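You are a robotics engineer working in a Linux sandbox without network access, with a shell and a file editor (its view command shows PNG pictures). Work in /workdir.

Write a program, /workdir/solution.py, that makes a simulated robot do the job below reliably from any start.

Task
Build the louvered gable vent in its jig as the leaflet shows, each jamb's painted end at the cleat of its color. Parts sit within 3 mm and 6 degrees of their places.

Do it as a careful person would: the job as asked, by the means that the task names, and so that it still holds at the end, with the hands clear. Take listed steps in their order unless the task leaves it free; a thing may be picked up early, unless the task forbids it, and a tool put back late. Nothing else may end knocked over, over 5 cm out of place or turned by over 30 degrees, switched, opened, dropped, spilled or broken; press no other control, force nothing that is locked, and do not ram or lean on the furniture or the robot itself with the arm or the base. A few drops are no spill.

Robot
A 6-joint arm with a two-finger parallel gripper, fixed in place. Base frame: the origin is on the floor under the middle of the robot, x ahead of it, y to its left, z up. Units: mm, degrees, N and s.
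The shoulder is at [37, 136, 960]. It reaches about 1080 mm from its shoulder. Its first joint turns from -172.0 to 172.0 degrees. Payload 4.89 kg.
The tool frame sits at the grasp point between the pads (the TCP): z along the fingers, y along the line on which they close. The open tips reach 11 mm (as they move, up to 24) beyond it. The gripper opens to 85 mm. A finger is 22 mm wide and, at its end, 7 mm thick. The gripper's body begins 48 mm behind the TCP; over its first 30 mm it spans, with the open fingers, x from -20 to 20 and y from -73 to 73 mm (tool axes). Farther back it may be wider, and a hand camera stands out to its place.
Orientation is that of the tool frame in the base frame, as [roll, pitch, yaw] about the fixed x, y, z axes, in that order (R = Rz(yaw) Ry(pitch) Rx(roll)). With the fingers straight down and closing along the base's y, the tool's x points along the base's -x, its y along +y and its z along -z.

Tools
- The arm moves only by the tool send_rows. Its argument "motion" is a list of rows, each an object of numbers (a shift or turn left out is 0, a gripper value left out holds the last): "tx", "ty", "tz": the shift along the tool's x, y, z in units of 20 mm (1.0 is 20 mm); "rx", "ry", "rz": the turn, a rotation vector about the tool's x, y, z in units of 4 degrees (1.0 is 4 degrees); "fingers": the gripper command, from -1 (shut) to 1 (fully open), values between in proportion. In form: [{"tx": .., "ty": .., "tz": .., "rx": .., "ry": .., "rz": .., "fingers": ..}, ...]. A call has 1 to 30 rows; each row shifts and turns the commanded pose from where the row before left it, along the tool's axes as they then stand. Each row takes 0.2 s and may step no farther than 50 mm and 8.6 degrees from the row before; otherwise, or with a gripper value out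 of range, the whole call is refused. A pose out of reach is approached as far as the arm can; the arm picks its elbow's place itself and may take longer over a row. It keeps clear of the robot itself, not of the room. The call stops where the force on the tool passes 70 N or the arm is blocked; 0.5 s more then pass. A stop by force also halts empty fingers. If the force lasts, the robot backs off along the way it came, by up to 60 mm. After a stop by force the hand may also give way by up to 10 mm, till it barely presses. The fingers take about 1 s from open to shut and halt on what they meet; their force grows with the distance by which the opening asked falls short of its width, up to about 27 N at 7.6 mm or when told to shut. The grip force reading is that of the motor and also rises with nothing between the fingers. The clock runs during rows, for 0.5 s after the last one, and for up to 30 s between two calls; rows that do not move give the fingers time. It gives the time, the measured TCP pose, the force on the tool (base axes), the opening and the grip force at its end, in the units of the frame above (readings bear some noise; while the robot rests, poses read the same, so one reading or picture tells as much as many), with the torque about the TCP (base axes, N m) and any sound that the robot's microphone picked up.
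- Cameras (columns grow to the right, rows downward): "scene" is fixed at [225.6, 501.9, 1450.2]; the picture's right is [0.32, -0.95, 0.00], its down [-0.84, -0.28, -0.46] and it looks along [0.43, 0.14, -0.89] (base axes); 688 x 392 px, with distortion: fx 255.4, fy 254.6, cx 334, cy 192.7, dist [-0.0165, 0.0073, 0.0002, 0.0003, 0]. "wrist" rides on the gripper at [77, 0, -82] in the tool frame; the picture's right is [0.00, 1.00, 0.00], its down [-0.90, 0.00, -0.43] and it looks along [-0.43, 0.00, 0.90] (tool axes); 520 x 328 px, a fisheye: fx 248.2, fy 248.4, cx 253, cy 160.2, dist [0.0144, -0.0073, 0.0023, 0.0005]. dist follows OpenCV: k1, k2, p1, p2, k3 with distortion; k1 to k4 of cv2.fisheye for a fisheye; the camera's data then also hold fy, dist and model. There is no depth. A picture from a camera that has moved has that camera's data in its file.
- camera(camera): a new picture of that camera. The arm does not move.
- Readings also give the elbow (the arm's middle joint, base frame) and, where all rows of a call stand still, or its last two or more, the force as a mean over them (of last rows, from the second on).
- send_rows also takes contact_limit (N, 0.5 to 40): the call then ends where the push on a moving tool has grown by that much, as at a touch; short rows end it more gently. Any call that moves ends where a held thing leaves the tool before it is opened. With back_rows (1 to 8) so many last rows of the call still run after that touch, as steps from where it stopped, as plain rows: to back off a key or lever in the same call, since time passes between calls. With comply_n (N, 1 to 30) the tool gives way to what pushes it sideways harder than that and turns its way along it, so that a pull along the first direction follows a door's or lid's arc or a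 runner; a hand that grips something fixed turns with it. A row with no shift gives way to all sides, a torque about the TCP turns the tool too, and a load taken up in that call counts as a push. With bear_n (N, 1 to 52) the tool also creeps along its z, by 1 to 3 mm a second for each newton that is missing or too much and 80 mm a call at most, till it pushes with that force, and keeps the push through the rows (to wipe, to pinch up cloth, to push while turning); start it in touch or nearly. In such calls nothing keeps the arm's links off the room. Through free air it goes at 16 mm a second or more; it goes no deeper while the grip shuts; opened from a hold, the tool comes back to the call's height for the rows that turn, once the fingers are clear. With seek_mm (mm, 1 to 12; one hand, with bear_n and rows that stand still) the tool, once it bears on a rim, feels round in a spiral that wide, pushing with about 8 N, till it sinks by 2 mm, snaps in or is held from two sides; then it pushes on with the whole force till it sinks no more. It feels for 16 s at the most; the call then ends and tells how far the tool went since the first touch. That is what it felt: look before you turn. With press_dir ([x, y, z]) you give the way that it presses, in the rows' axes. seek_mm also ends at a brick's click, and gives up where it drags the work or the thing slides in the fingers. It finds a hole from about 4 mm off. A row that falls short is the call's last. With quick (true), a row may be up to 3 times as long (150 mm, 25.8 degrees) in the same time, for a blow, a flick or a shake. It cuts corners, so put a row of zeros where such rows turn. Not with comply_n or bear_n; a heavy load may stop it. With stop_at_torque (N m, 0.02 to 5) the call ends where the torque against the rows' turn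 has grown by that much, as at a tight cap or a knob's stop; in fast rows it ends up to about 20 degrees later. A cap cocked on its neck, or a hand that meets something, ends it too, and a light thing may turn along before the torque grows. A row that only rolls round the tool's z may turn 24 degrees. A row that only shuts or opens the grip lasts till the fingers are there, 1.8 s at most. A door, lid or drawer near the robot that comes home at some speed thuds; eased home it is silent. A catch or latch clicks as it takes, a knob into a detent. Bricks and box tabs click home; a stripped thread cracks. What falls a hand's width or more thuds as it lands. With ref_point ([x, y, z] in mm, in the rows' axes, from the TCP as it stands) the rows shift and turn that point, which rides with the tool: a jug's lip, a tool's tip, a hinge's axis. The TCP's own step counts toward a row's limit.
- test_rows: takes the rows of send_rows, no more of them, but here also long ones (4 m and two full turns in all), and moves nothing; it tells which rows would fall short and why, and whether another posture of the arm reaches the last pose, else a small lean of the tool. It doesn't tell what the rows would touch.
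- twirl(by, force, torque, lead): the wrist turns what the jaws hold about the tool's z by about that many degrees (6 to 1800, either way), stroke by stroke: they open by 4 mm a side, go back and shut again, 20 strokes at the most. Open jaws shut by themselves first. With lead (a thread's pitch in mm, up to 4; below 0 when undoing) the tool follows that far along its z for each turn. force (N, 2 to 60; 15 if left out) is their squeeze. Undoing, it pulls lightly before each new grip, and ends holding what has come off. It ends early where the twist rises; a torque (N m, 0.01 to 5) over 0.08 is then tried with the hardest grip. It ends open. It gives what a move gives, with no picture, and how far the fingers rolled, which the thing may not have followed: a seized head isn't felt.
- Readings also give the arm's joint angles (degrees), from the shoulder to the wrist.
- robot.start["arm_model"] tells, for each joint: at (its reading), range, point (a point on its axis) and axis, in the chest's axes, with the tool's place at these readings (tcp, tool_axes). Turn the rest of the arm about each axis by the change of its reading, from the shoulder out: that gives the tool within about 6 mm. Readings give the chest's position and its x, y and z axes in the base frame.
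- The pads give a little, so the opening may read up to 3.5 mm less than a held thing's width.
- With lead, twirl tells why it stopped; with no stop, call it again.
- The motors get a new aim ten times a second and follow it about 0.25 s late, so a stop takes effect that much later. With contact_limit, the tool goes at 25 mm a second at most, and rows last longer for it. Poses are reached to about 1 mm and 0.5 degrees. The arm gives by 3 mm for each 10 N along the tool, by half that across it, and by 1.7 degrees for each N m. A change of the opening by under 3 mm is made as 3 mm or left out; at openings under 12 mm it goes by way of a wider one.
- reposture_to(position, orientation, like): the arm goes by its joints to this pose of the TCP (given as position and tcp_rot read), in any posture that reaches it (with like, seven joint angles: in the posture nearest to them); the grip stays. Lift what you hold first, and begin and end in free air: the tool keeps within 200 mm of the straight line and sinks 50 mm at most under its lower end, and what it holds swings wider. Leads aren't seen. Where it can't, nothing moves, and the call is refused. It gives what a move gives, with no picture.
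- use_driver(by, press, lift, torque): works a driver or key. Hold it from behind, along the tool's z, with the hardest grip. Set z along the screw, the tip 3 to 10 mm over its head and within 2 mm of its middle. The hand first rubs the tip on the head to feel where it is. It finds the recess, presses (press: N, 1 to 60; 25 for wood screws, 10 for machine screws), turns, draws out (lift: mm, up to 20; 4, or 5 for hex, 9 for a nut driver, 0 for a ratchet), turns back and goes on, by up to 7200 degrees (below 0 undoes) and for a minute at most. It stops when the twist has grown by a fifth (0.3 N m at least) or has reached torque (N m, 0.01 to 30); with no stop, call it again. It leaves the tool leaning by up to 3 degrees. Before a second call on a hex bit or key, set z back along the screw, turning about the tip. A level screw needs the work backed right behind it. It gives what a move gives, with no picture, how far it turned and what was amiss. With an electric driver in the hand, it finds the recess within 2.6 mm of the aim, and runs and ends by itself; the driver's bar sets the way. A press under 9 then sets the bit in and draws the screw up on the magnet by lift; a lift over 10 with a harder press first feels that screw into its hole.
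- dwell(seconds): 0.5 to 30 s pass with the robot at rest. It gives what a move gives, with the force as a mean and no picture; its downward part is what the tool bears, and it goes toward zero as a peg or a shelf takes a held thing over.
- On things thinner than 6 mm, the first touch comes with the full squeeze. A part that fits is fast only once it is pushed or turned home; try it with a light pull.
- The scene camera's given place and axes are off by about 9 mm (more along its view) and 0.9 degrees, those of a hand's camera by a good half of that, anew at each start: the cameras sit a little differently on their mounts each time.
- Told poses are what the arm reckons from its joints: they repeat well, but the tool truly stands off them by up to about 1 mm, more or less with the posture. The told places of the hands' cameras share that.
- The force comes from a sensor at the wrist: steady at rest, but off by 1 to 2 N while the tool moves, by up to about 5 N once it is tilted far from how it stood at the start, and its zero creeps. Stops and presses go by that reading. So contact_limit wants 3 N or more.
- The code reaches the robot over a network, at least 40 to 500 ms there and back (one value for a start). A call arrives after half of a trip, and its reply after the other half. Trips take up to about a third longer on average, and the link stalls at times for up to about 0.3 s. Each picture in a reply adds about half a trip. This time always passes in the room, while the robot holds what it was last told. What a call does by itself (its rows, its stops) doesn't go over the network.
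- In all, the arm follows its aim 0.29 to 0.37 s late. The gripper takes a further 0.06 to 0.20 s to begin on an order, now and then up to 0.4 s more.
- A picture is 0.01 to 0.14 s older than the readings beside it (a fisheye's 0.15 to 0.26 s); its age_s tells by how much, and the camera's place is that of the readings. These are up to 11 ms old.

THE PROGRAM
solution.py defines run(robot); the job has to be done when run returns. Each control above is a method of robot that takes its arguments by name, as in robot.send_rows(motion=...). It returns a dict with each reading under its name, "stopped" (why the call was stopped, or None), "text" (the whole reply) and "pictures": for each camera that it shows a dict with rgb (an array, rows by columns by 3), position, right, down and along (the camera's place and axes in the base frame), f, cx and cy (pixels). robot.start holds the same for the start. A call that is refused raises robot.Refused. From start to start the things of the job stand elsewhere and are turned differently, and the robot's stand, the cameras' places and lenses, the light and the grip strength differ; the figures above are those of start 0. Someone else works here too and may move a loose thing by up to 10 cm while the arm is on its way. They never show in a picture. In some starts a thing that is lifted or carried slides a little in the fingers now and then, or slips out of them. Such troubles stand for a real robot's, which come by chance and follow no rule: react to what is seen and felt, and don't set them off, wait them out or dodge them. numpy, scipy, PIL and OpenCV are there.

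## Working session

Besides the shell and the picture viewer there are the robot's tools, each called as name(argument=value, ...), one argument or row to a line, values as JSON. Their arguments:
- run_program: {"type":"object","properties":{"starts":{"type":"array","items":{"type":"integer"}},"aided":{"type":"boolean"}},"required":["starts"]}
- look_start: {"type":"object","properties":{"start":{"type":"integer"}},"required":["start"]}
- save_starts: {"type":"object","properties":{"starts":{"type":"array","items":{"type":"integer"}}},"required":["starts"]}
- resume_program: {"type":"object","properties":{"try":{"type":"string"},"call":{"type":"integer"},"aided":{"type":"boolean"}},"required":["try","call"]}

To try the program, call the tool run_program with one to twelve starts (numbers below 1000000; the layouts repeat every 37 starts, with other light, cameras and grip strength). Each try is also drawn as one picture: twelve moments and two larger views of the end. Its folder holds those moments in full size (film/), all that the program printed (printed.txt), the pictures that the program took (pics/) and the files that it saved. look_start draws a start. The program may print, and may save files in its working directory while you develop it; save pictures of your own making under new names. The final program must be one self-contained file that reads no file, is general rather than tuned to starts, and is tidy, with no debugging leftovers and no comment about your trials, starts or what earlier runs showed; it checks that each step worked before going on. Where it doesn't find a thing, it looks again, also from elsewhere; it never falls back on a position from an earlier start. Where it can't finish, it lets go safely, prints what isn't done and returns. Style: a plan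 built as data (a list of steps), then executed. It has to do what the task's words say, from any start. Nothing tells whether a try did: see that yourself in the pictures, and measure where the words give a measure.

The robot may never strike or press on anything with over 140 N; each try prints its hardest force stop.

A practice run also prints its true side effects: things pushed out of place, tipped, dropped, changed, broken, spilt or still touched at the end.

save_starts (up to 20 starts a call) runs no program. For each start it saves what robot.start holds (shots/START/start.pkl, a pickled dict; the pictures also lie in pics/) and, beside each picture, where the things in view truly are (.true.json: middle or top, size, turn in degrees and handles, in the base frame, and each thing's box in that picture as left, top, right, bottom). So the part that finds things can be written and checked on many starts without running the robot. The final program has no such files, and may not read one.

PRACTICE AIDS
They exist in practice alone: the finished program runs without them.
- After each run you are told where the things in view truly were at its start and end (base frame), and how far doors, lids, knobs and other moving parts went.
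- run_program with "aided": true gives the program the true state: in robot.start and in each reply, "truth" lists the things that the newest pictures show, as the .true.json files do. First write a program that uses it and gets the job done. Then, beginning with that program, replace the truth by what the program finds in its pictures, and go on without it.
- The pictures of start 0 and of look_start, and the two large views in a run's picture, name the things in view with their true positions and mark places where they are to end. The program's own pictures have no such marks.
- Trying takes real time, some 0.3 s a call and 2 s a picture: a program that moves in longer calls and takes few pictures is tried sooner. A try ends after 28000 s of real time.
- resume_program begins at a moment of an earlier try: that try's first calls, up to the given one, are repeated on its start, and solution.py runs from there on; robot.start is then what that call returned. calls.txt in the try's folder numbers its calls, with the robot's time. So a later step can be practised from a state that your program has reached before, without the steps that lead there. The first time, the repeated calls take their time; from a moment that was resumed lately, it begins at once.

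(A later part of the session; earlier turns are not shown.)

```bash
cd /workdir && cat src/c_arm.py src/d_find.py
```

```text
# ---------------------------------------------------------------- the arm

DOWN = turned(X, 180)          # fingers down, the camera on the +x side
FULL_OPENING = 85.0
PITCH_LIMIT, FOLD_LIMITS, ROLL_LIMIT = 269.0, (22.0, 140.0), 172.0     # of the wrist's three joints
COLUMN_ROOM = 242.0            # how near the wrist may come to the robot's column
CAMERA_IN_TOOL = np.array([78.0, 0.0, -82.0])


def tool_pose(reading):
    t = pose(reading['position'])
    t[:3, :3] = Rotation.from_euler('xyz', reading['tcp_rot'], degrees=True).as_matrix()
    return t


class Arm:
    """Moves the tool along straight ways and knows how far it reaches."""

    def __init__(self, robot):
        self.robot, self.reading = robot, robot.start
        self.command = self.at
        self.sag = np.zeros(3)     # by how much the tool falls short of its command hereabouts
        self.mount = np.eye(4)
        model = robot.start['arm_model']
        point, axis = np.array(model['point']) + robot.start['chest position'], np.array(model['axis'])
        tcp = np.add(model['tcp'], robot.start['chest position'])
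        flat = point - np.outer(point @ axis[1], axis[1])
        self.hub = np.array([*point[0, :2], point[1, 2]])
        self.upper_arm, self.forearm = norm(flat[3] - flat[1]), norm(flat[4] - flat[3])
        self.aside = (point[5] - point[0]) @ axis[1]
        self.crank = abs((point[6] - point[5]) @ axis[5])
        self.hand_length = (tcp - point[5]) @ axis[6]

    @property
    def at(self):
        return tool_pose(self.reading)

    @property
    def aim(self):
        return pose(-self.sag) @ self.command

    @property
    def opening(self):
        return self.reading['finger_gap']

    @property
    def force(self):
        return np.array(self.reading['force'])

    def posture(self, tool):
        """Reach to spare (mm), the last joint's angle and whether the arm is cramped at this pose of the tool."""
        x, z = tool[:3, 0], tool[:3, 2]
        wrist = tool[:3, 3] - self.hand_length * z - self.hub
        swing = np.arctan2(wrist[1], wrist[0]) - np.arcsin(min(1, self.aside / norm(wrist[:2])))
        across = np.array([-np.sin(swing), np.cos(swing), 0])
        crank = unit(np.cross(z, across))
        end, outward = wrist - self.aside * across - self.crank * crank, np.cross(across, Z)
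        bend = (end @ end + self.forearm ** 2 - self.upper_arm ** 2) / (2 * norm(end) * self.forearm)
        pitch = np.arctan2(end @ outward, end[2]) + np.arccos(np.clip(bend, -1, 1)) + np.arctan2(crank[2], crank @ outward)
        roll = np.arctan2(np.cross(x, crank) @ z, -x @ crank)
        folded = not cos(FOLD_LIMITS[0]) > z @ across > cos(FOLD_LIMITS[1])
        cramped = folded or np.degrees(pitch) > PITCH_LIMIT or end @ outward < COLUMN_ROOM
        return self.upper_arm + self.forearm - norm(end), np.degrees(roll), cramped

    def reaches(self, tool, spare=6.0):
        left, roll, cramped = self.posture(tool)
        return left >= spare and abs(roll) <= ROLL_LIMIT and not cramped

    def inward(self, tool, distance):
        return pose(distance * unit((self.hub - tool[:3, 3]) * (1, 1, 0))) @ tool

    def drawn_in(self, tool, spare=10.0):
        """The pose, shifted towards the robot till it is within reach."""
        while self.posture(tool)[0] < spare:
            tool = self.inward(tool, 4)
        return tool

    def unwound(self, tool):
        """The pose, rolled about the tool's axis if the last joint is near its limit."""
        roll = self.posture(tool)[1]
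        return tool @ turned(Z, np.clip(roll, 8 - ROLL_LIMIT, ROLL_LIMIT - 8) - roll)

    def leaned(self, tool, pivot):
        """The pose, leaned about the pivot towards the robot by as few degrees as bring it within reach."""
        axis = unit(np.cross(pivot - self.hub, Z))
        leans = (pose(pivot, axis * angle) @ pose(-pivot) @ tool for angle in np.arange(0, 10, 0.25))
        return next((t for t in leans if self.posture(t)[0] > 4), tool)

    def way(self, start, end, step):
        """Poses from start to end. The tool swings about the upright, the way that its last joint allows."""
        swing = 2 * np.degrees(np.arctan2(*Rotation.from_matrix(end[:3, :3] @ start[:3, :3].T).as_quat()[2:]))
        swing = swing + 360 * np.round((self.posture(start)[1] - self.posture(end)[1] - swing) / 360)
        shift = end[:3, 3] - start[:3, 3]
        tilt = gap_between(start, turned(Z, -swing) @ end)[1]
        count = int(max(np.ceil(norm(shift) / step), np.ceil(np.hypot(swing, norm(tilt)) / min(7.0, step / 2)), 1))
        poses = []
        for share in np.arange(1, count + 1) / count:
            t = turned(Z, swing * share) @ start @ pose(turn=tilt * share)
            t[:3, 3] = start[:3, 3] + shift * share
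            poses.append(t)
        return poses

    def send(self, poses, openings=None, rest=0, **limits):
        """Runs through the poses, a row each. With a contact_limit it returns whether it touched something."""
        commands = [pose(self.sag) @ p for p in list(poses) + [poses[-1]] * rest]
        for first in range(0, len(commands), 30):
            line = [self.command] + commands[first:first + 30]
            rows = []
            for i, (before, after) in enumerate(zip(line, line[1:]), first):
                shift, turn = gap_between(before, after)
                rows.append(dict(zip(('tx', 'ty', 'tz', 'rx', 'ry', 'rz'), map(float, [*shift / 20, *turn / 4]))))
                if openings is not None:
                    opening = openings[min(i, len(openings) - 1)]
                    rows[-1]['fingers'] = float(np.clip(2 * opening / FULL_OPENING - 1, -1, 1))
            try:
                self.reading = self.robot.send_rows(motion=rows, **limits)
            except self.robot.Refused as refusal:
                raise Trouble(f'a move was refused ({refusal})') from refusal
            self.command, why = line[-1], self.reading['stopped']
            astray = not limits and (norm(np.array(gap_between(self.command, self.at))) > (15, 5)).any()
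            if not why and (astray or 'out of reach' in self.reading['text']):
                why = 'fell short of its aim'
                note(self.reading['text'].split('elbow')[1][:200])  # DEV
            if why and "on the row's line" in why:
                passed = [blend(a, b, share) for a, b in zip(line, line[1:]) for share in np.linspace(0, 1, 21)]
                tcp = self.at[:3, 3]
                self.command = min(passed, key=lambda t: norm(t[:3, 3] - tcp))
            elif why:
                self.command = self.at
            if why:
                if 'contact_limit' not in limits or 'as much as was asked' not in why:
                    raise Trouble(f'the arm {why}')
                return True
        return False

    def move(self, *targets, step=35.0, opening=None, rest=1, **limits):
        poses, start = [], self.aim
        for target in targets:
            poses += self.way(start, target, step)
            start = target
        return self.send(poses, None if opening is None else [opening], rest, **limits)

    def rise(self, height, step):
        self.move(self.leaned(raised(self.aim, height), self.aim[:3, 3] + Z * (height - 24)), step=step, rest=0)

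    def press(self, target, force, step=2.5, enough=0.0):
        """Goes for the target till the tool is stopped firmly or near enough to it. Returns how far short it stays."""
        way = unit((target - self.aim)[:3, 3])
        for _ in range(15):
            before = self.at
            touched = self.move(target, step=step, contact_limit=force)
            short = (target - self.at)[:3, 3] @ way
            if not touched or short < enough or (self.at - before)[:3, 3] @ way < 0.7:
                break
            note('    touch', short, self.reading['force'])  # DEV
        return short

    def learn_sag(self, share=0.8):
        """Call it at rest in free air: later moves make up for what the tool misses its aim by."""
        self.sag = self.sag + share * (self.aim - self.at)[:3, 3]
        self.command = self.command @ pose(turn=0.5 * share * gap_between(self.aim, self.at)[1])

    def grip(self, opening):
        self.send([self.aim], [opening], rest=1)

    def look(self, camera='wrist'):
        data = self.robot.camera(camera=camera)['pictures'][camera]
        if camera == 'wrist':
            return Picture(data, self.mount, self.at, self.opening)
        return Picture(data, np.eye(4))


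# ---------------------------------------------------------------- finding things

def colours(picture, points):
    """Logarithms of the colours that show at these points."""
    return np.log(picture.sample(picture.pixels(points)) + 8)


def changes(picture, earlier, level, known):
    """An image of ones where a picture differs from the most alike earlier one, but for the edges of known things."""
    before = min(earlier, key=lambda p: norm(carry(p.camera, Z * 300) - carry(picture.camera, Z * 300))
                 + norm(p.eye - picture.eye))
    pixels = np.dstack(np.meshgrid(*map(np.arange, picture.rgb.shape[1::-1])))
    old, new = colours(before, np.nan_to_num(picture.on_level(pixels, level))), np.log(picture.rgb + 8)
    new -= np.median(new - old, (0, 1))
    beyond = np.maximum(new - cv2.dilate(old, None), cv2.erode(old, None) - new).max(2)
    mask = cv2.dilate(np.float32(cv2.GaussianBlur(beyond, (0, 0), 1) > 0.05), None, iterations=3)
    for thing in known:
        pieces = carry(thing.at, thing.shape.pieces)
        lines = picture.pixels(pieces[picture.visible(pieces.mean(1), known)])
        cv2.polylines(mask, list(np.round(lines).astype(np.int32)), False, 0, 3)
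    return mask


class Chart:
    """A level area, seen from above: the edges and the redness on which the pictures agree at a height."""

    CELL, RISE = 2.0, 5.0      # mm between cells, and between the layers that are searched

    def __init__(self, pictures, centre, half_size, masks=None):
        self.pictures, self.centre, self.masks, self.layers = pictures, centre, masks, {}
        xs, ys = (np.arange(-h, h + 1, self.CELL) for h in half_size)
        self.cells = np.stack([*np.meshgrid(xs, ys), np.zeros((len(ys), len(xs)))], -1)

    def layer(self, height):
        """Per cell: edge strength times the cosine and sine of twice its direction, and redness."""
        height = round(height)
        if height not in self.layers:
            points = carry(self.centre, self.cells)
            points[..., 2] = height
            total, weights = 0.0, 0.25
            for picture in self.pictures:
                sparse = points[::4, ::4]
                seen = picture.visible(sparse.reshape(-1, 3), []).reshape(sparse.shape[:2])
                if seen.sum() < 20:
                    continue
                steep = unit(picture.eye - sparse)[..., 2]
                weight = cv2.erode((seen * steep ** 4).astype(np.float32), np.ones((3, 3)))
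                weight = cv2.resize(weight, points.shape[1::-1])[..., None]
                colour = colours(picture, points)
                gx, gy = (cv2.Sobel(colour, -1, *order, scale=0.125) for order in ((1, 0), (0, 1)))
                edge = np.stack([(gx * gx - gy * gy).sum(2), (2 * gx * gy).sum(2)], -1)
                edge /= 0.5 * (norm(edge) + cv2.GaussianBlur(norm(edge), (0, 0), 1.5))[..., None] + 0.07 ** 2
                edge -= 0.7 * cv2.GaussianBlur(edge, (0, 0), 3)
                if self.masks:
                    edge *= picture.sample(picture.pixels(points), self.masks[picture])[..., None]
                red = colour[..., 0] - colour[..., 1]
                red = np.clip((red - np.median(red[::4, ::4][seen])) / 0.15, -1, 1)
                total, weights = total + weight * np.dstack([edge, red]), weights + weight
            self.layers[height] = (total / weights + np.zeros(points.shape)).astype(np.float32)
        return self.layers[height]

    def stencil(self, shape, lie, outline, redness):
        """Weights that pick out of a layer these level pieces of line and the face between them."""
        reach = int(norm(outline[..., :2]).max() / self.CELL) + 3
        span = np.arange(-reach, reach + 1) * self.CELL
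        cells = block(span, span, [outline[0, 0, 2] - 0.5])[:, [1, 0, 2]]
        stencil = np.zeros((len(cells), 3))
        for a, b in outline[..., :2]:
            along = unit(b - a)
            normal, apart = along[::-1] * (-1, 1), cells[:, :2] - (a + b) / 2
            line = np.maximum(1 - np.abs(apart @ normal) / self.CELL, 0) * (np.abs(apart @ along) <= norm(b - a) / 2)
            stencil[:, :2] += np.outer(line, (normal[0] ** 2 - normal[1] ** 2, 2 * normal[0] * normal[1]))
        stencil /= norm(stencil).sum()
        face = shape.holds(carry(inverse(lie), cells))
        stencil[:, 2] = redness * face / max(face.sum(), 1)
        return stencil.reshape(len(span), len(span), 3).astype(np.float32)

    def search(self, shape, lie, headings, redness=0.0, count=6, levels=1):
        """The likeliest poses of a shape that lies so (a pose above the origin), best first."""
        pieces = carry(lie, shape.pieces)
        pieces = pieces[np.abs(pieces[:, 0, 2] - pieces[:, 1, 2]) < 0.1]
        heights = pieces[:, 0, 2].round(1)
        stencils = {h: self.stencil(shape, lie, pieces[heights == h], redness) for h in np.unique(heights)[-levels:]}
        best, best_heading = np.full(self.cells.shape[:2], -9.0), np.zeros(self.cells.shape[:2])
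        for angle in headings:
            score = 0
            for height, stencil in stencils.items():
                swing = cv2.getRotationMatrix2D((len(stencil) // 2,) * 2, -float(angle), 1)
                swung = cv2.warpAffine(stencil, swing, stencil.shape[:2]) @ turned(Z, 2 * angle)[:3, :3].T
                score += sum(cv2.filter2D(self.layer(height)[..., k], -1, swung[..., k], borderType=cv2.BORDER_CONSTANT)
                             for k in range(3))
            best_heading[score > best] = angle
            best = np.maximum(best, score)
        peaks = np.argwhere(best == cv2.dilate(best, np.ones((7, 7))))
        found = []
        for cell in sorted(map(tuple, peaks), key=lambda c: -best[c])[:20 * count]:
            at = self.centre @ pose(self.cells[cell], Z * best_heading[cell])
            at[2, 3] = 0
            if all(norm(gap_between(other, at)[0] * (1 / 12, 1, 1)) > 6 for _, other in found):
                found.append((best[cell], at))
        return [(score, at @ lie) for score, at in found[:count]]

    def search_level(self, size, floor, roll, count):
        """The likeliest poses of a level bar at any height above the floor, upright (roll 0) or on its side (90)."""
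        height, shape, found = size[1 if roll else 2], bar_shape(size), []
        for top in floor + self.RISE * (np.arange(15) + round(height / self.RISE)):
            found += self.search(shape, pose(Z * (top - height / 2), X * roll), range(0, 180, 3), 0.12, count=2)
        return [at for _, at in sorted(found, key=lambda f: -f[0])[:count]]

    def search_tumbled(self, size, floor, count):
        """The poses, in any attitude above the floor, at which the four long edges of a bar show best."""
        rise, stretch, pad = self.RISE, 10, 16     # stretch: cells to a tenth of the bar
        stack = np.stack([self.layer(floor + rise * k)[..., :2] for k in range(26)], 2)
        side = len(stack)
        corners = block([0], (-size[1] / 2, size[1] / 2), (-size[2] / 2, size[2] / 2))
        rolls = {roll: np.round(carry(turned(X, roll), corners)[:, 1:] / (self.CELL, rise)).astype(int)
                 for roll in range(0, 180, 10)}
        found = []
        for angle in range(0, 180, 2):
            lines = cv2.warpAffine(stack @ -np.float32([cos(2 * angle), sin(2 * angle)]),
                                   cv2.getRotationMatrix2D((side // 2,) * 2, angle, 1), (side, side))
            lines = lines[:, :side // stretch * stretch].reshape(side, -1, stretch, lines.shape[2]).mean(2)
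            lines = np.pad(lines, ((0, 0), (0, 0), (pad, pad)))
            for pitch in range(-30, 31, 3):
                climb = np.round((np.arange(10) - 4.5) * stretch * self.CELL * tan(pitch) / rise).astype(int)
                whole = sum(np.roll(lines[:, k:lines.shape[1] - 9 + k], -up, 2) for k, up in enumerate(climb))
                for roll, offsets in rolls.items():
                    lowest = max(0, climb.max() + offsets[:, 1].max() - 1)
                    score = sum((0.6 if up < 0 else 1.0) * whole[pad + across:across - pad, :, pad + up + lowest:up - pad]
                                for across, up in offsets)
                    row, first, level = np.unravel_index(score.argmax(), score.shape)
                    middle = np.multiply(((first + 5) * stretch - side // 2, pad + row - side // 2, 0), self.CELL)
                    found.append((score.max() * (1.15 if roll % 90 == 0 else 1), angle, pitch, roll,
                                  middle + Z * (floor + rise * (level + lowest))))
        poses = []
        for _, angle, pitch, roll, middle in sorted(found, key=lambda f: -f[0])[:100 * count]:
            at = self.centre @ turned(Z, angle) @ pose(middle, -Y * pitch) @ turned(X, roll)
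            outline = carry(at, block((-size[0] / 2, size[0] / 2), [0], (-size[2] / 2, size[2] / 2)))
            if all(norm((outline - other) * (1, 1, 0.6)).max() > 9 for _, other in poses):
                poses.append((at, outline))
        return [at for at, _ in poses[:count]]
```

```bash
cd /workdir && cat src/d_find2.py
```

```text
BENCH = 740.0
CLEATS_APART, CLEATS_Y = 181.0, -120.0
STAND_PITCH = 45.7
FEET = {'red jamb': [0], 'blue jamb': [0], 'rail': [0, STAND_BOARD], 'slat': [STAND_BOARD]}
HOME_SEEN, SEEN, LYING_SEEN, SURE, FRAME_SEEN = 0.42, 0.55, 0.68, 0.72, 0.75     # the share of edges that has to show
ON_BENCH, TUMBLED = [5, 5, 0.6, 0.5, 0.15, 3], [8, 4, 4, 8, 2, 2]
MOUNT_SLACK, JITTER = [6, 6, 8, 0.8, 0.8, 0.8], [0.4, 0.4, 0.4, 0.07, 0.07, 0.07]


def find_jig(picture):
    """The jig's rough pose, from its red and its blue cleat and the white lettering between them, or None."""
    red, green, blue = np.moveaxis(picture.data['rgb'] + 6.0, -1, 0)

    def patches(mask):
        _, _, sizes, centres = cv2.connectedComponentsWithStats(mask.astype(np.uint8))
        return picture.on_level(centres[1:][sizes[1:, 4] > 8], BENCH + JIG_BOARD + 12)

    best, found = 1.15, None
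    for a, b in itertools.product(patches((red > 1.9 * green) & (green < 1.2 * blue) & (red > 50)),
                                  patches((blue > 1.35 * red) & (blue > 35))):
        if abs(norm(b - a) - CLEATS_APART) < 18:
            at = pose((a + b) / 2, Z * np.degrees(np.arctan2(*(b - a)[1::-1]))) @ pose((0, -CLEATS_Y, -12))
            lines = carry(at, block(CLEATS_Y + np.array([-3, 0, 3, -15, 15]), np.linspace(-35, 35, 30), [0])[:, [1, 0, 2]])
            white = picture.sample(picture.pixels(lines)).min(1).reshape(5, -1).mean(1) + 1
            if white[:3].max() / white[3:].max() > best:
                best, found = white[:3].max() / white[3:].max(), at
    return found


def find_leaflet(pictures, jig):
    """The pose behind the jig at which the leaflet's white rim shows best, and how well it does."""
    width, back, height = LEAFLET
    slope = np.array([0, back, height])
    shares = np.linspace(0, 1, 14)[1:-1, None]

    def rim(inset):
        foot, side = unit(slope) * inset, X * (width / 2 - inset)
        across = (shares - 0.5) * width * X
        return np.vstack([across + foot, across + slope - foot, shares * slope + side, shares * slope - side])

    feet = block(np.arange(-300, 301, 6), np.arange(120, 361, 6), [-JIG_BOARD])
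    whites = [np.log(p.rgb.min(2) + 15) for p in pictures]
    found = []
    for angle in range(-24, 25, 2):
        total, count = 0, 10
        for picture, white in zip(pictures, whites):
            inner, outer = (picture.pixels(carry(jig, feet[:, None] + carry(turned(Z, angle), rim(d)))) for d in (6, -6))
            step = picture.sample(inner, white) - picture.sample(outer, white)
            total, count = total + (np.clip(step, -0.6, 0.6) * picture.shows(outer)).sum(1), count + picture.shows(outer).sum(1)
        score = total / count
        found.append((score.max(), jig @ pose(feet[score.argmax()], Z * angle)))
    return max(found, key=lambda f: f[0])


def paint_of(jamb, pictures, others):
    """'red' or 'blue' if the jamb's painted end differs so from its bare one, else None."""
    end, half, top = JAMB_SIZE / 2
    spots = np.vstack([block((2.5 - end, 6 - end), (-5, 0, 5), [top]), block([-end], (-5, 0, 5), (0, 10, 20)),
                       block((2.5 - end, 6 - end), (-half, half), (0, 10, 20))])
    tints = []
    for points in (carry(jamb.at, spots), carry(jamb.at, spots * (-0.85, 1, 1))):
        seen = np.vstack([colours(p, points)[p.visible(points, [jamb, *others])] for p in pictures])
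        if len(seen) < 4:
            return None
        tints.append(np.median(seen - seen.mean(1, keepdims=True), 0))
    red, green, blue = tints[0] - tints[1]
    return 'blue' if blue - red > 0.6 else 'red' if red + blue - 2 * green > 0.3 else None


def end_shows(picture, bar):
    """Whether the end of a gripped bar lies where it should, as far as the picture tells."""
    length, width, height = SIZES[bar.kind]
    along = np.sign(picture.tool[:3, 0] @ bar.at[:3, 0]) * (length / 2 + np.arange(-4, 4.1, 0.5))
    across = {'red jamb': 4.7, 'blue jamb': -4.7}.get(bar.kind, 0) + np.linspace(-2.3, 2.3, 5)
    strip = carry(bar.at, block(along, across, [height / 2])).reshape(len(along), -1, 3)
    colour = colours(picture, strip).mean(1)
    note('   end', norm(colour[6:] - colour[:-6]).max(), picture.shows(picture.pixels(strip), 1).all())  # DEV
    return norm(colour[6:] - colour[:-6]).max() > 0.2 or not picture.shows(picture.pixels(strip), 1).all()


def cross_bars_show(picture, frame):
    """Whether those edges of a gripped frame that run across the gripped bar lie where they should."""
    edges = Edges(picture, frame, [], 4)
    pieces = carry(inverse(picture.tool) @ frame.at, frame.shape.pieces[edges.index])
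    across = np.abs(unit(pieces[:, 1] - pieces[:, 0])[:, 1]) > 0.95
    off, strength = edges.match(2.0)
    return ((np.abs(off) < 3) * np.minimum(strength / 0.08, 1))[across].sum() >= 0.68 * across.sum()


def nearest(pictures, thing, count=5):
    """The pictures that show the most of a thing."""
    points = carry(thing.at, thing.shape.pieces[::3, 0])
    worth = [p.visible(points, []).mean() / norm(p.eye - thing.at[:3, 3]) ** 2 for p in pictures]
    return [pictures[i] for i in np.argsort(worth)[::-1][:count]]


def overlap(a, b, core=0.9):
    return not is_clear(carry(a.at, a.shape.pieces.mean(1) * (0.9, core, 0.9)), [b], 0.5)


def lies_at(part, place):
    """Whether a part is at this place, whichever way round (a jamb: the right way round)."""
    flips = [0 * X] if 'jamb' in part.kind else [0 * X, X, Y, Z]
    corners = block(*np.outer(SIZES[part.kind], (-0.5, 0.5)))
    return any(norm(carry(part.at @ turned(axis, 180), corners) - carry(place, corners)).max() < 5 for axis in flips)


def sight_frame(pictures, jig):
    """The face frame's rough pose: the best of many tried poses are varied till one covers its white bars."""
    def outline(out):
        x, y = (FRAME_SIZE[:2] - FRAME_BAR) / 2 + out
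        steps = np.linspace(-1, 1, 6)
        return np.vstack([block(x * steps, (-y, y), [0]), block((-x, x), y * steps[1:-1], [0])])

    points = np.array([outline(out) for out in (-8, 8, -30, 30)])      # two on the bars, two beside them
    centre, spread = jig @ pose((-150, 0, 30)), np.array([120, 80, 20, 12, 12, 40])
    near = nearest(pictures, Thing('frame', centre), 7)
    whites = [cv2.GaussianBlur(np.log(p.rgb + 8) @ np.float32([-0.8, 0, 1]), (0, 0), 2) for p in near]
    chance, kept = np.random.default_rng(0), np.zeros((1, 6))
    for share in 0.75 ** np.arange(14):
        tried = np.vstack([kept, chance.choice(kept, 6000) + chance.normal(0, share * spread, (6000, 6))])
        turns = Rotation.from_rotvec(np.radians(tried[:, 3:])).as_matrix()
        spots = carry(centre, np.einsum('nij,rpj->nrpi', turns, points) + tried[:, None, None, :3])
        score = 0
        for picture, white in zip(near, whites):
            pixels = picture.pixels(spots)
            shade = picture.sample(pixels, white)
            step = np.clip(shade[:, :2].min(1) - shade[:, 2:].max(1), 0, 0.3)
            score += (step * picture.shows(pixels).all(1)).sum(1)
        kept = tried[np.argsort(-score)[:30]]
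    return centre @ pose(kept[0, :3], kept[0, 3:])


def find_frame(pictures, jig, mount_slack=None):
    """The face frame, on the bench or else on the work, or None. The camera's mount may be fitted along with it."""
    rough, was = sight_frame(pictures, jig), pictures[0].mount.copy()
    flat = pose((*rough[:2, 3], jig[2, 3] - JIG_BOARD + FRAME_SIZE[2] / 2), Z * heading(rough))
    lies = [(flat, [8, 8, 0.3, 0.05, 0.05, 3])] + [(rough, [8, 8, 12, 6, 6, 3])] * (mount_slack is None)
    for (at, slack), quarter in itertools.product(lies, (0, 90)):
        frame = Thing('frame', at @ turned(Z, quarter))
        near = nearest(pictures, frame)
        for reach in (16, 10, 6, 4):
            share, count = fit(near, [([frame], slack)], (), reach, mount_slack, JITTER)[frame]
        if share > FRAME_SEEN and count > 100:
            return frame
        pictures[0].mount[:] = was
    return None


def standing(bar, bench):
    """The bar's pose, set upright under its top, on the bench or in the stand, whichever is nearer."""
    half = SIZES[bar.kind][2] / 2
    foot = min(FEET[bar.kind], key=lambda f: abs(bench + f + half - bar.at[2, 3]))
    return pose((*carry(bar.at, Z * 0.7 * half)[:2], bench + foot + half), Z * heading(bar.at))


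def stands(bar, bench):
    shift, turn = gap_between(bar.at, standing(bar, bench))
    return abs(shift[2]) < 4.5 and abs(turn[0]) < 14 and abs(turn[1]) < 3


def is_in_stand(thing, bench):
    return thing.kind in FEET and stands(thing, bench) and thing.at[2, 3] - SIZES[thing.kind][2] / 2 > bench + STAND_BOARD / 2


def is_likely(bar, pictures, bench, known):
    """Whether a bar is clear of what is known to be there and, if it is a jamb, shows its paint."""
    apart = not any(overlap(bar, t, 0.9 if stands(bar, bench) and t.at[2, 2] > 0.995 else 0.1) for t in known)
    return (apart and carry(bar.at, bar.shape.corners)[:, 2].min() > bench - 5
            and ('jamb' not in bar.kind or paint_of(bar, pictures, known) == bar.kind.split()[0]))


def find_bars(pictures, jig, kinds, known, hints=(), least=SEEN):
    """As many of these bars as can be seen standing on the bench or in the stand. Hints are tried too."""
    chart = Chart(pictures, jig @ pose((70, 50, 0)), (590, 420))
    bench, wanted, found = jig[2, 3] - JIG_BOARD, list(kinds), []
    shares = dict.fromkeys(Thing(t.kind, t.at) for t in hints)
    for kind in dict.fromkeys(kinds):
        for foot in FEET[kind]:
            lie = pose(Z * (bench + foot + SIZES[kind][2] / 2))
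            headings = range(0, 360 if 'jamb' in kind else 180, 2)
            for _, at in chart.search(SHAPES[kind], lie, headings, 0.12, count=5 + 2 * kinds.count(kind)):
                shares[Thing(kind, at)] = None

    def rate(bar):
        near = nearest(pictures, bar)
        for reach in (6, 3):
            share, count = fit(near, [([bar], ON_BENCH)], known + found, reach)[bar]
        shows = count > 40 and (share > LYING_SEEN or bar.at[2, 2] > 0.5)
        return share * (shows and is_likely(bar, near, bench, known + found))

    while wanted:
        shares = {bar: rate(bar) if share is None else share for bar, share in shares.items() if bar.kind in wanted}
        best = max(shares, key=shares.get, default=None)
        if best is None or shares[best] < least:
            break
        note('   found', best.kind, shares[best], stands(best, bench)) if shares[best] < 0.72 or not stands(best, bench) else 0  # DEV
        found.append(best)
        wanted.remove(best.kind)
        shares = {bar: None if norm(bar.at[:3, 3] - best.at[:3, 3]) < 110 else share
                  for bar, share in shares.items() if share > 0.45 and bar is not best}
        if stands(best, bench):
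            best.at = standing(best, bench)
        if is_in_stand(best, bench):
            for kind, side in itertools.product(('slat', 'rail'), (-1, 1)):
                shares[Thing(kind, best.at @ pose(Y * side * STAND_PITCH))] = None
    return found


def find_fallen(pictures, earlier, bench, last, known):
    """The bar that fits best near where one was last seen, however it lies, or None. The jig is the first known."""
    near, rated = nearest(pictures, last, 7), {}
    chart = Chart(near, pose((*last.at[:2, 3], 0)), (230, 230), {p: changes(p, earlier, bench, known[1:]) for p in near})
    size = SIZES[last.kind]
    starts = chart.search_tumbled(size, bench, 8)
    starts += chart.search_level(size, bench, 90, 5) + chart.search_level(size, bench, 0, 2)
    flips = [turned(axis, 180) for axis in ((0 * X, X, Y, Z) if 'jamb' in last.kind else (0 * X, X))]
    for _ in range(2):
        for at, flip in itertools.product(starts, flips):
            bar = Thing(last.kind, at @ flip)
            if bar.at[2, 2] > (-0.6 if 'jamb' in bar.kind else 0):
                for reach, slack in ((10, [15, 1, 1, 1, 0.5, 0.5]), (5, TUMBLED), (3, TUMBLED)):
                    share, count = fit(near, [([bar], slack)], known, reach)[bar]
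                if is_likely(bar, near, bench, known):
                    rated[bar] = count * (share - 0.6)
                    find_fallen.log.append((rated[bar], share, count, bar))  # DEV
        if not rated:
            return None
        best = max(rated, key=rated.get)
        starts = [best.at @ pose(X * shift, X * roll) for shift in (-14, 0, 14) for roll in (-14, 0, 14)]
    return best
find_fallen.log = []  # DEV
```

```bash
cd /workdir && sed -n 1,380p src/e_job.py
```

```text
# ---------------------------------------------------------------- grasps

# How deep the fingers go over a bar, and how much wider than it they are opened.
FULL_GRIP, TIGHT_GRIP, SIDE_GRIP = (24.0, 14.0), (14.0, 8.0), (17.0, 14.0)


class Grasp:
    """A way to take a part. `tool` is the tool's pose in the part once it is held.

    A part at the edge of the arm's reach is met `askew` (a rotation vector in its own axes, about
    the line between the pads); the closing pads then turn it straight.
    """

    def __init__(self, tool, width, askew=(0, 0, 0), cost=0.0, play=14.0, up=Z):
        self.tool, self.width, self.askew, self.cost, self.up = tool, width, np.asarray(askew, float), cost, up
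        self.opening = width + play + 0.5 * norm(self.askew)

    def meeting(self, part, back=0.0):
        """The tool's pose for taking the part, or so far short of it."""
        pivot = pose(carry(self.tool, Z * 12))
        return part @ pivot @ pose(turn=self.askew) @ pose(self.up * back) @ inverse(pivot) @ self.tool

    def is_from_above(self, part):
        return part[2, :3] @ self.up > 0.5

    def standoff(self, part):
        """The tool's pose for a look at the part from close by."""
        return self.meeting(part, 110 if self.width == FRAME_BAR else 60 if self.is_from_above(part) else 35)

    def lifting(self, part, height):
        """The tool's pose with the part lifted by that much."""
        return self.meeting(part, height) if self.is_from_above(part) else raised(self.meeting(part), height)


def bar_grasps(size, depth, play):
    """Grasps from above, the best first: upright, near the middle and with the bar's end in the camera's view."""
    grasps = []
    for tilt, in_view in ((0, 77), (10, 77), (20, 79), (30, 85), (40, 97), (45, 107), (-15, 55)):
        for overhang, side in itertools.product(in_view + np.arange(-45, 31, 15), (0, 180)):
            along = size[0] / 2 - overhang
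            tips = turned(Z, side) @ pose((along, 0, size[2] / 2 - depth)) @ DOWN @ turned(Y, tilt)
            tool = tips @ pose(-Z * finger_reach(size[1]))
            for lean, twist in itertools.product(np.arange(-32, 33, 4), (-9, -5, 0, 5, 9)):
                cost = 0.5 * abs(tilt) + 0.4 * abs(along) + 3 * (abs(lean) + abs(twist)) + 30 * (overhang > in_view)
                if along < 76:
                    grasps.append(Grasp(tool, size[1], (lean, 0, twist), cost + 5 * (FULL_GRIP[0] - depth), play))
    return sorted(grasps, key=lambda g: g.cost)


def flat_grasps(size):
    """Grasps across the breadth of a bar that lies on its side."""
    grasps = []
    for face, side, along, depth, play, lean in itertools.product(
            (1, -1), (0, 180), (0, 20, -20, 40, -40, 78, -78), {size[1] - 1.5, 13, 6.5, 4.5}, (12, 5), range(-16, 17, 8)):
        tips = turned(X, -90 * face) @ pose((along, 0, size[1] / 2 - depth), Z * side) @ DOWN
        cost = 0.3 * abs(along) + 250 / depth + 100 / play + 2 * abs(lean)
        if depth - size[2] / 2 * abs(sin(lean)) > 4:
            grasps.append(Grasp(tips @ pose(-Z * finger_reach(size[2])), size[2], (lean, 0, 0), cost, play, face * Y))
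    return sorted(grasps, key=lambda g: g.cost)


def frame_grasps():
    """Grasps across one of the frame's bars, the tips just clear of the bench."""
    grasps = []
    for bar, side, along in itertools.product(range(4), (90, -90), (0, 25, -25)):
        middle = (FRAME_SIZE[bar % 2] - FRAME_BAR) / 2
        height = finger_reach(FRAME_BAR) + 1.5 - FRAME_SIZE[2] / 2
        tool = turned(Z, 90 * bar) @ pose((middle, along, height), Z * side) @ DOWN
        grasps.append(Grasp(tool, FRAME_BAR, cost=5 * (bar % 2) + abs(along)))
    return sorted(grasps, key=lambda g: g.cost)


def grasps_for(part):
    """The grasps with which a part can be set in the jig, the best first."""
    if part.kind == 'frame':
        return frame_grasps()
    grips = (FULL_GRIP, TIGHT_GRIP) if part.at[2, 2] > 0.5 else (SIDE_GRIP,)
    return sorted((g for grip in grips for g in bar_grasps(SIZES[part.kind], *grip)), key=lambda g: g.cost)


# ---------------------------------------------------------------- the job

# How far off a known pose may be, along and about the thing's own axes.
AT_PICK, LYING_AT_PICK = [5, 5, 0.1, 0.3, 0.05, 3], [0.2, 0.3, 5, 0.3, 3, 0.1]
ON_LEDGE = [5, 0.3, 5, 0.3, 3, 0.1]
IN_HAND = [5, 0.3, 0.1, 0.1, 0.05, 0.15]
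FRAME_IN_HAND = [4, 4, 0.2, 0.1, 0.1, 0.5]
SLIDING = [5, 0.5, 6, 0.1, 4, 0.3]
IN_JIG = [0.8, 0.8, 0.05, 0.05, 0.02, 0.2]
DRIFT = [1, 1, 0.6, 0.08, 0.08, 0.15]

# Where the wrist camera looks from, in the jig's axes: x, y, the way it faces and the tool's tilt.
NEAR_VIEWS = [(420, -40, 180, 10), (320, -170, 90, 0), (250, -120, 0, 10), (0, -140, 90, 0), (130, -60, 180, 10),
              (-230, 0, 180, 10), (-330, -110, 90, 0), (-130, -80, 0, 10), (-420, 0, 0, 10)]
FAR_VIEWS = [(-110, 110, 0, 10), (130, 130, 0, 10), (370, 150, 180, 10)]
VIEW_SHIFTS = [(0, 0, 290), (50, -50, 330), (-50, 30, 260), (0, -90, 370)]

TEETH_Y = (-18.4, 17.6)        # where a bar can rest across the jambs, clear of mouths and dowels
ATTEMPTS = 12
SHOVE, STAND_PULL = 45.0, 100.0      # how far a bar, or the stand, is moved if a bar cannot be gripped

# Where a fallen bar is laid so that it juts out over the jig's near side: on the cleats or on the jambs.
LEDGES = {'red jamb': (15, -121, 16), 'blue jamb': (26, -121, 16), 'rail': (0, -103, 56), 'slat': (0, -103, 56)}

# A slat slides on from where the hand sets it. Pats on these spots tell that a part is home.
SLIDE = pose(-Z * SLAT_SIZE / 2) @ turned(X, -LOUVER) @ pose(-Z * 33)
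PATS = {'red jamb': [Z * JAMB_SIZE / 2], 'blue jamb': [Z * JAMB_SIZE / 2], 'rail': [Z * RAIL_SIZE / 2],
        'slat': [(0, -3, SLAT_SIZE[2] / 2 - 1)],
        'frame': [(side * (FRAME_SIZE[0] - FRAME_BAR) / 2, 0, FRAME_SIZE[2] / 2) for side in (-1, 1)]}


class Job:
    def __init__(self, robot, kinds):
        self.arm = Arm(robot)
        self.kinds = kinds
        self.jig, self.leaflet, self.loose, self.placed = None, None, [], []
        self.held = None
        self.hold = None           # the held part's pose in the tool
        self.source = None         # where it was taken from, and the grasp
        self.lost = []             # bars as they were last seen
        self.blocked = []          # where the fingers met something that the pictures did not tell of
        self.stand_shift = np.zeros(3)
        self.first_pictures, self.surveys, self.surveys_in_vain = [], 0, 0

    @property
    def known(self):
        return [self.jig] + self.placed + self.loose

    @property
    def things(self):
        return self.known + [t for t in (self.leaflet, self.held) if t]

    @property
    def bench(self):
        return self.jig.at[2, 3] - JIG_BOARD

    # ------------------------------------------------------------ getting about

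    def travel(self, target, opening=None):
        """Goes up, across and down to the target, bending the way towards the robot where it has to."""
        arm = self.arm
        outline = np.vstack(hand_points(FULL_OPENING))
        if self.held:
            outline = np.vstack([outline, carry(self.hold, self.held.shape.pieces[:, 0])])
        level = self.jig.at[2, 3] + 115
        ends = [raised(t, max(0, level - carry(t, outline)[:, 2].min())) for t in (arm.aim, target)]
        poses = [ends[0]] + arm.way(*ends, 30)
        bends = np.array([norm((self.backed_off(t, outline, 4) - t)[:3, 3]) for t in poses])
        steps = np.arange(len(poses))
        bends = (bends - 12 * np.abs(steps - steps[:, None])).max(1)
        poses = [arm.inward(t, bend) for t, bend in zip(poses, bends)]
        poses = arm.way(arm.aim, poses[0], 30) + poses[1:] + arm.way(poses[-1], target, 20)
        arm.send(poses, None if opening is None else [opening], rest=2)

    def backed_off(self, tool, outline, spare):
        """The pose, shifted towards the robot till it is within reach and clear of the leaflet."""
        leaflets = [self.leaflet] if self.leaflet else []
        for _ in range(100):
            if self.arm.posture(tool)[0] > spare and is_clear(carry(tool, outline), leaflets, 12):
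                break
            tool = self.arm.inward(tool, 4)
        return tool

    def look_from(self, views, shift):
        pictures = []
        for x, y, facing, tilt in views:
            camera = self.jig.at @ pose(np.add((x, y, 0), shift), Z * (facing + 180)) @ DOWN @ turned(Y, tilt)
            tool = self.backed_off(camera @ pose(-CAMERA_IN_TOOL), np.vstack(hand_points(FULL_OPENING)), 20)
            self.travel(tool, FULL_OPENING)
            pictures.append(self.arm.look())
        return pictures

    # ------------------------------------------------------------ finding

    def jig_sightings(self):
        """Rough poses of the jig: from the scene camera, then from a sweep of the wrist camera."""
        arm = self.arm
        bearing = np.degrees(np.arctan2(*(arm.at[:3, 3] - arm.hub)[1::-1]))
        yield find_jig(arm.look('scene'))
        for swing in (0, 25, 50, 75, -25, -50):
            arm.move(arm.drawn_in(raised(arm.aim, max(0, BENCH + 330 - arm.aim[2, 3]))),
                     pose((*arm.hub[:2], BENCH + 330), Z * (bearing + swing)) @ pose(X * 560, Z * 180) @ DOWN, rest=2)
            yield find_jig(arm.look())
            yield find_jig(arm.look('scene'))

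    def get_bearings(self):
        """Finds the jig, the leaflet behind it and the parts, and learns how the wrist camera sits."""
        sightings = (at for at in self.jig_sightings() if at is not None)
        for rough, shift in zip(sightings, VIEW_SHIFTS):
            self.jig = Thing('jig', rough)
            pictures = self.look_from(NEAR_VIEWS, shift)
            frame = find_frame(pictures, rough, MOUNT_SLACK)
            score, self.jig.at = Chart(pictures, rough, (190, 190)).search(
                self.jig.shape, pose(Z * (BENCH + JIG_BOARD)), range(-8, 9), count=1, levels=4)[0]
            if frame and score > 0.8:
                break
        else:
            raise Trouble('the jig or the face frame was not found')
        self.leaflet = Thing('leaflet', find_leaflet(pictures, self.jig.at)[1])
        pictures += self.look_from(FAR_VIEWS, shift)
        self.first_pictures = pictures
        bars = [kind for kind in self.kinds if kind != 'frame']
        self.loose = [frame] + find_bars(pictures, self.jig.at, bars, [self.jig, frame])
        groups = [([t], [2, 2, 0.05, 0.05, 0.02, 1]) for t in self.loose]
        fit(pictures, [([self.jig] + self.loose, [2, 2, 1, 0.05, 0.05, 0.5])] + groups, (), 4, MOUNT_SLACK, JITTER)
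        note('bearings', score, len(self.loose), gap_between(np.eye(4), self.arm.mount), self.jig.at[:3, 3])  # DEV
        if len(self.loose) < len(self.kinds):
            self.survey()

    def survey(self, *hints):
        """Finds the loose parts anew, each time from other places. Hints tell where a bar may have fallen."""
        snap(self, 'before%s' % call()[1:])  # DEV
        self.surveys += 1
        pictures = self.look_from(NEAR_VIEWS + FAR_VIEWS, VIEW_SHIFTS[self.surveys % len(VIEW_SHIFTS)])
        before = [t for t in self.lost + self.loose if t.kind != 'frame']
        frame = find_frame(pictures, self.jig.at)
        self.loose = [frame] if frame else []
        upright = [t for t in before if stands(t, self.bench)]
        self.loose += find_bars(pictures, self.jig.at, self.missing(), self.known, upright, SURE)
        self.lost = [t for t in before if t.kind in self.missing() and not any(lies_at(bar, t.at) for bar in self.loose)]
        if self.missing():
            fallen = [find_fallen(pictures, self.first_pictures, self.bench, t, self.known) for t in self.lost[-3:]]
            hints = [*before, *filter(None, fallen), *hints]
            self.loose += find_bars(pictures, self.jig.at, self.missing(), self.known, hints)
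        self.surveys_in_vain = self.surveys_in_vain + 1 if self.missing() else 0
        note('survey', self.missing(), [(t.kind, attitude(t), true_gap(t)) for t in self.loose if t.at[2, 2] < 0.9999 or t.at[2, 3] > 778], call())  # DEV

    def missing(self):
        """The kinds of the bars whose places are not known."""
        left = collections.Counter(self.kinds) - collections.Counter(t.kind for t in self.placed + self.loose)
        return [kind for kind in left.elements() if kind != 'frame']

    # ------------------------------------------------------------ taking

    def has_room(self, tool, opening, taken):
        """Whether the hand touches nothing at this pose; the fingers may be round the thing taken."""
        fingers, body = (carry(tool, points) for points in hand_points(opening))
        hand = np.vstack([fingers, body])
        return (hand[:, 2].min() > self.bench + 1 and is_clear(hand, [self.leaflet], 8)
                and is_clear(body, [taken], 4) and is_clear(hand, [t for t in self.things if t is not taken], 1.2))

    def can_take(self, thing, grasp):
        tool = grasp.meeting(thing.at)
        way_in = (grasp.meeting(thing.at, back) for back in range(10, 61, 10))
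        return (self.arm.reaches(tool) and self.arm.reaches(grasp.meeting(thing.at, 35), 3)
                and all(norm(tool[:3, 3] - spot) > 12 for spot in self.blocked)
                and all(self.has_room(tool, gap, thing) for gap in np.linspace(grasp.opening, grasp.width + 4, 3))
                and all(self.has_room(t, grasp.opening, thing) for t in way_in))

    def can_set(self, thing, grasp, seat):
        return self.arm.reaches(seat @ grasp.tool, -3) and self.has_room(seat @ grasp.tool, grasp.width + 12, thing)

    def choose(self, thing, seat):
        """The best grasp that serves both where the part is and at its seat, and the way round that it goes in."""
        flips = [np.eye(4)] if 'jamb' in thing.kind else [np.eye(4), turned(Z, 180)]
        for grasp in grasps_for(thing):
            serving = [f for f in flips if self.can_set(thing, grasp, seat @ f)] if self.can_take(thing, grasp) else []
            if serving:
                roll = self.arm.posture(grasp.meeting(thing.at))[1]
                return grasp, min(serving, key=lambda f: abs(self.arm.posture(seat @ f @ grasp.tool)[1] - roll))
        return None

    def choose_flat(self, bar):
        """The best grasp for moving a bar that lies on its side to its ledge, and its pose there."""
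        ledge = self.jig.at @ pose(LEDGES[bar.kind] + Z * SIZES[bar.kind][1] / 2)
        for grasp, swing in itertools.product(flat_grasps(SIZES[bar.kind]), (0, 180)):
            laid = ledge @ turned(Z, swing) @ turned(X, 90 * grasp.up[1])
            if (grasp.is_from_above(bar.at) and (self.faces_robot(laid) or 'jamb' not in bar.kind)
                    and self.can_take(bar, grasp) and self.can_set(bar, grasp, laid)):
                return grasp, laid
        return None

    def faces_robot(self, part):
        """Whether the top of a part that lies on its side points to the jig's near side."""
        return part[:3, 2] @ self.jig.at[:3, 1] < 0

    def next_part(self, kind, seat):
        """The nearest loose part of a kind. A fallen one comes first, or last if the others hem it in."""
        def rank(part):
            if stands(part, self.bench):
                return 1
            over_jig = norm((part.at - self.jig.at)[:2, 3]) < 200
            return 0 if over_jig or self.choose_flat(part) or (part.at[2, 2] > 0.5 and self.choose(part, seat)) else 2

        parts = sorted((t for t in self.loose if t.kind == kind), key=lambda t: norm(t.at[:3, 3] - self.arm.hub))
        if not parts:
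            raise Trouble(f'no {kind} was found')
        return min(parts, key=rank) if len(parts) > 1 else parts[0]

    def close_on(self, thing, grasp, wary):
        """Looks at a part from close by and grips it. If wary, it gives up on the word of a picture alone."""
        arm, kind = self.arm, thing.kind
        standoff = arm.drawn_in(grasp.standoff(thing.at), 4)
        roomy = all(self.has_room(raised(standoff, -5), gap, thing) for gap in np.linspace(grasp.opening, FULL_OPENING, 6))
        self.travel(standoff, FULL_OPENING if roomy and grasp.is_from_above(thing.at) else grasp.opening)
        slack = AT_PICK if thing.at[2, 2] > 0.7 else LYING_AT_PICK
        share = fit([arm.look()], [([thing], slack)], self.things)[thing][0]
        note('pick', kind, grasp.cost, grasp.askew, share, call())  # DEV
        if share < (FRAME_SEEN if kind == 'frame' else SEEN) * (1 if wary else 0.7):
            raise Doubt(f'the {kind} is no longer where it was')
        arm.learn_sag()
        arm.move(arm.aim, grasp.meeting(thing.at, 35), step=15, opening=grasp.opening, rest=2)
        arm.learn_sag()
        self.blocked.append(grasp.meeting(thing.at)[:3, 3])
        if arm.press(grasp.meeting(thing.at), 6, step=5) > (6 if grasp.width == SIZES[kind][1] else 2.5):
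            note('   met', gap_between(grasp.meeting(thing.at), arm.at), arm.force, arm.reading['ft_torque'])  # DEV
            raise Trouble(f'the fingers met something on their way to the {kind}')
        arm.grip(0)
        if not -2 < arm.opening - grasp.width < max(4, 2 + 0.45 * abs(grasp.askew[0])):
            raise Trouble(f'the fingers did not close on the {kind}')
        self.blocked.pop()

    def lift(self, thing, grasp, hold):
        self.loose.remove(thing)
        self.held, self.hold, self.source = thing, hold, (thing.at, grasp)
        self.arm.move(grasp.lifting(thing.at, 60 if 0.5 < thing.at[2, 2] < 0.95 else 30), step=6)
        self.mind_grip()

    def pick(self, thing, seat, wary):
        """Takes a loose part so that it can be set in its seat."""
        arm, kind = self.arm, thing.kind
        choice = self.choose(thing, seat) if thing.at[2, 2] > 0.5 else None
        if kind == 'rail' and is_in_stand(thing, self.bench) and not (choice and abs(choice[0].askew[0]) < 10):
            self.slide_stand(STAND_PULL * thing.at[:3, 1] * np.sign(thing.at[:3, 1] @ (arm.hub - thing.at[:3, 3])), wary)
            choice = self.choose(thing, seat)
        if not choice and kind in LEDGES:
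            self.lay_out(thing, wary)
            choice = self.choose(thing, seat)
        if not choice:
            raise Trouble(f'the {kind} cannot be reached')
        grasp, flip = choice
        self.close_on(thing, grasp, wary)
        hold = self.hold_after(grasp.meeting(thing.at), inverse(flip @ grasp.tool))
        picture = arm.look()
        share, height = self.in_hand(picture, kind, hold)
        sits_right = cross_bars_show if kind == 'frame' else end_shows
        if wary and grasp.is_from_above(thing.at) and not (share > SEEN and sits_right(picture, Thing(kind, arm.at @ hold))):
            raise Doubt(f'the {kind} was not gripped at the right place')
        self.lift(thing, grasp, hold)
        sunk = height - self.in_hand(arm.look(), kind, hold)[1]
        note('   lifted', share, sunk, arm.opening)  # DEV
        if wary and sunk > 14:
            self.set_back()
            raise Doubt(f'the {kind} slid too far in the fingers')

    def slide_stand(self, shift, wary):
        """Slides the stand, by the nearest bar in it, till it is so far from its own place."""
        arm, way = self.arm, pose(shift - self.stand_shift)
        bars = [t for t in self.loose if is_in_stand(t, self.bench)]
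        if not bars or norm(way[:3, 3]) < 10:
            return
        bar = min(bars, key=lambda t: norm(t.at[:3, 3] - arm.hub))
        for grasp in bar_grasps(SIZES[bar.kind], *FULL_GRIP):
            if self.can_take(bar, grasp) and arm.reaches(way @ grasp.meeting(bar.at)):
                break
        else:
            raise Trouble('the stand cannot be reached')
        self.close_on(bar, grasp, wary)
        before = arm.at
        arm.move(way @ arm.aim, step=5, contact_limit=15)
        moved = (arm.at - before)[:3, 3] * (1, 1, 0)
        self.stand_shift = self.stand_shift + moved
        note('   stand', moved, arm.force, call())  # DEV
        for t in bars:
            t.at = pose(moved) @ t.at
        arm.grip(grasp.opening)

    def lay_out(self, bar, wary):
        """Lays a fallen bar on its ledge, the top towards the robot, so that its faces can be gripped from the side."""
        arm = self.arm
        choice = self.choose_flat(bar)
        if not choice:
            self.shove(bar)
            raise Trouble(f'the {bar.kind} could not be gripped where it lay')
        grasp, laid = choice
        self.close_on(bar, grasp, wary)
        self.lift(bar, grasp, self.hold_after(grasp.meeting(bar.at), inverse(grasp.tool)))
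        self.travel(self.tool_for(raised(laid, 30)))
```

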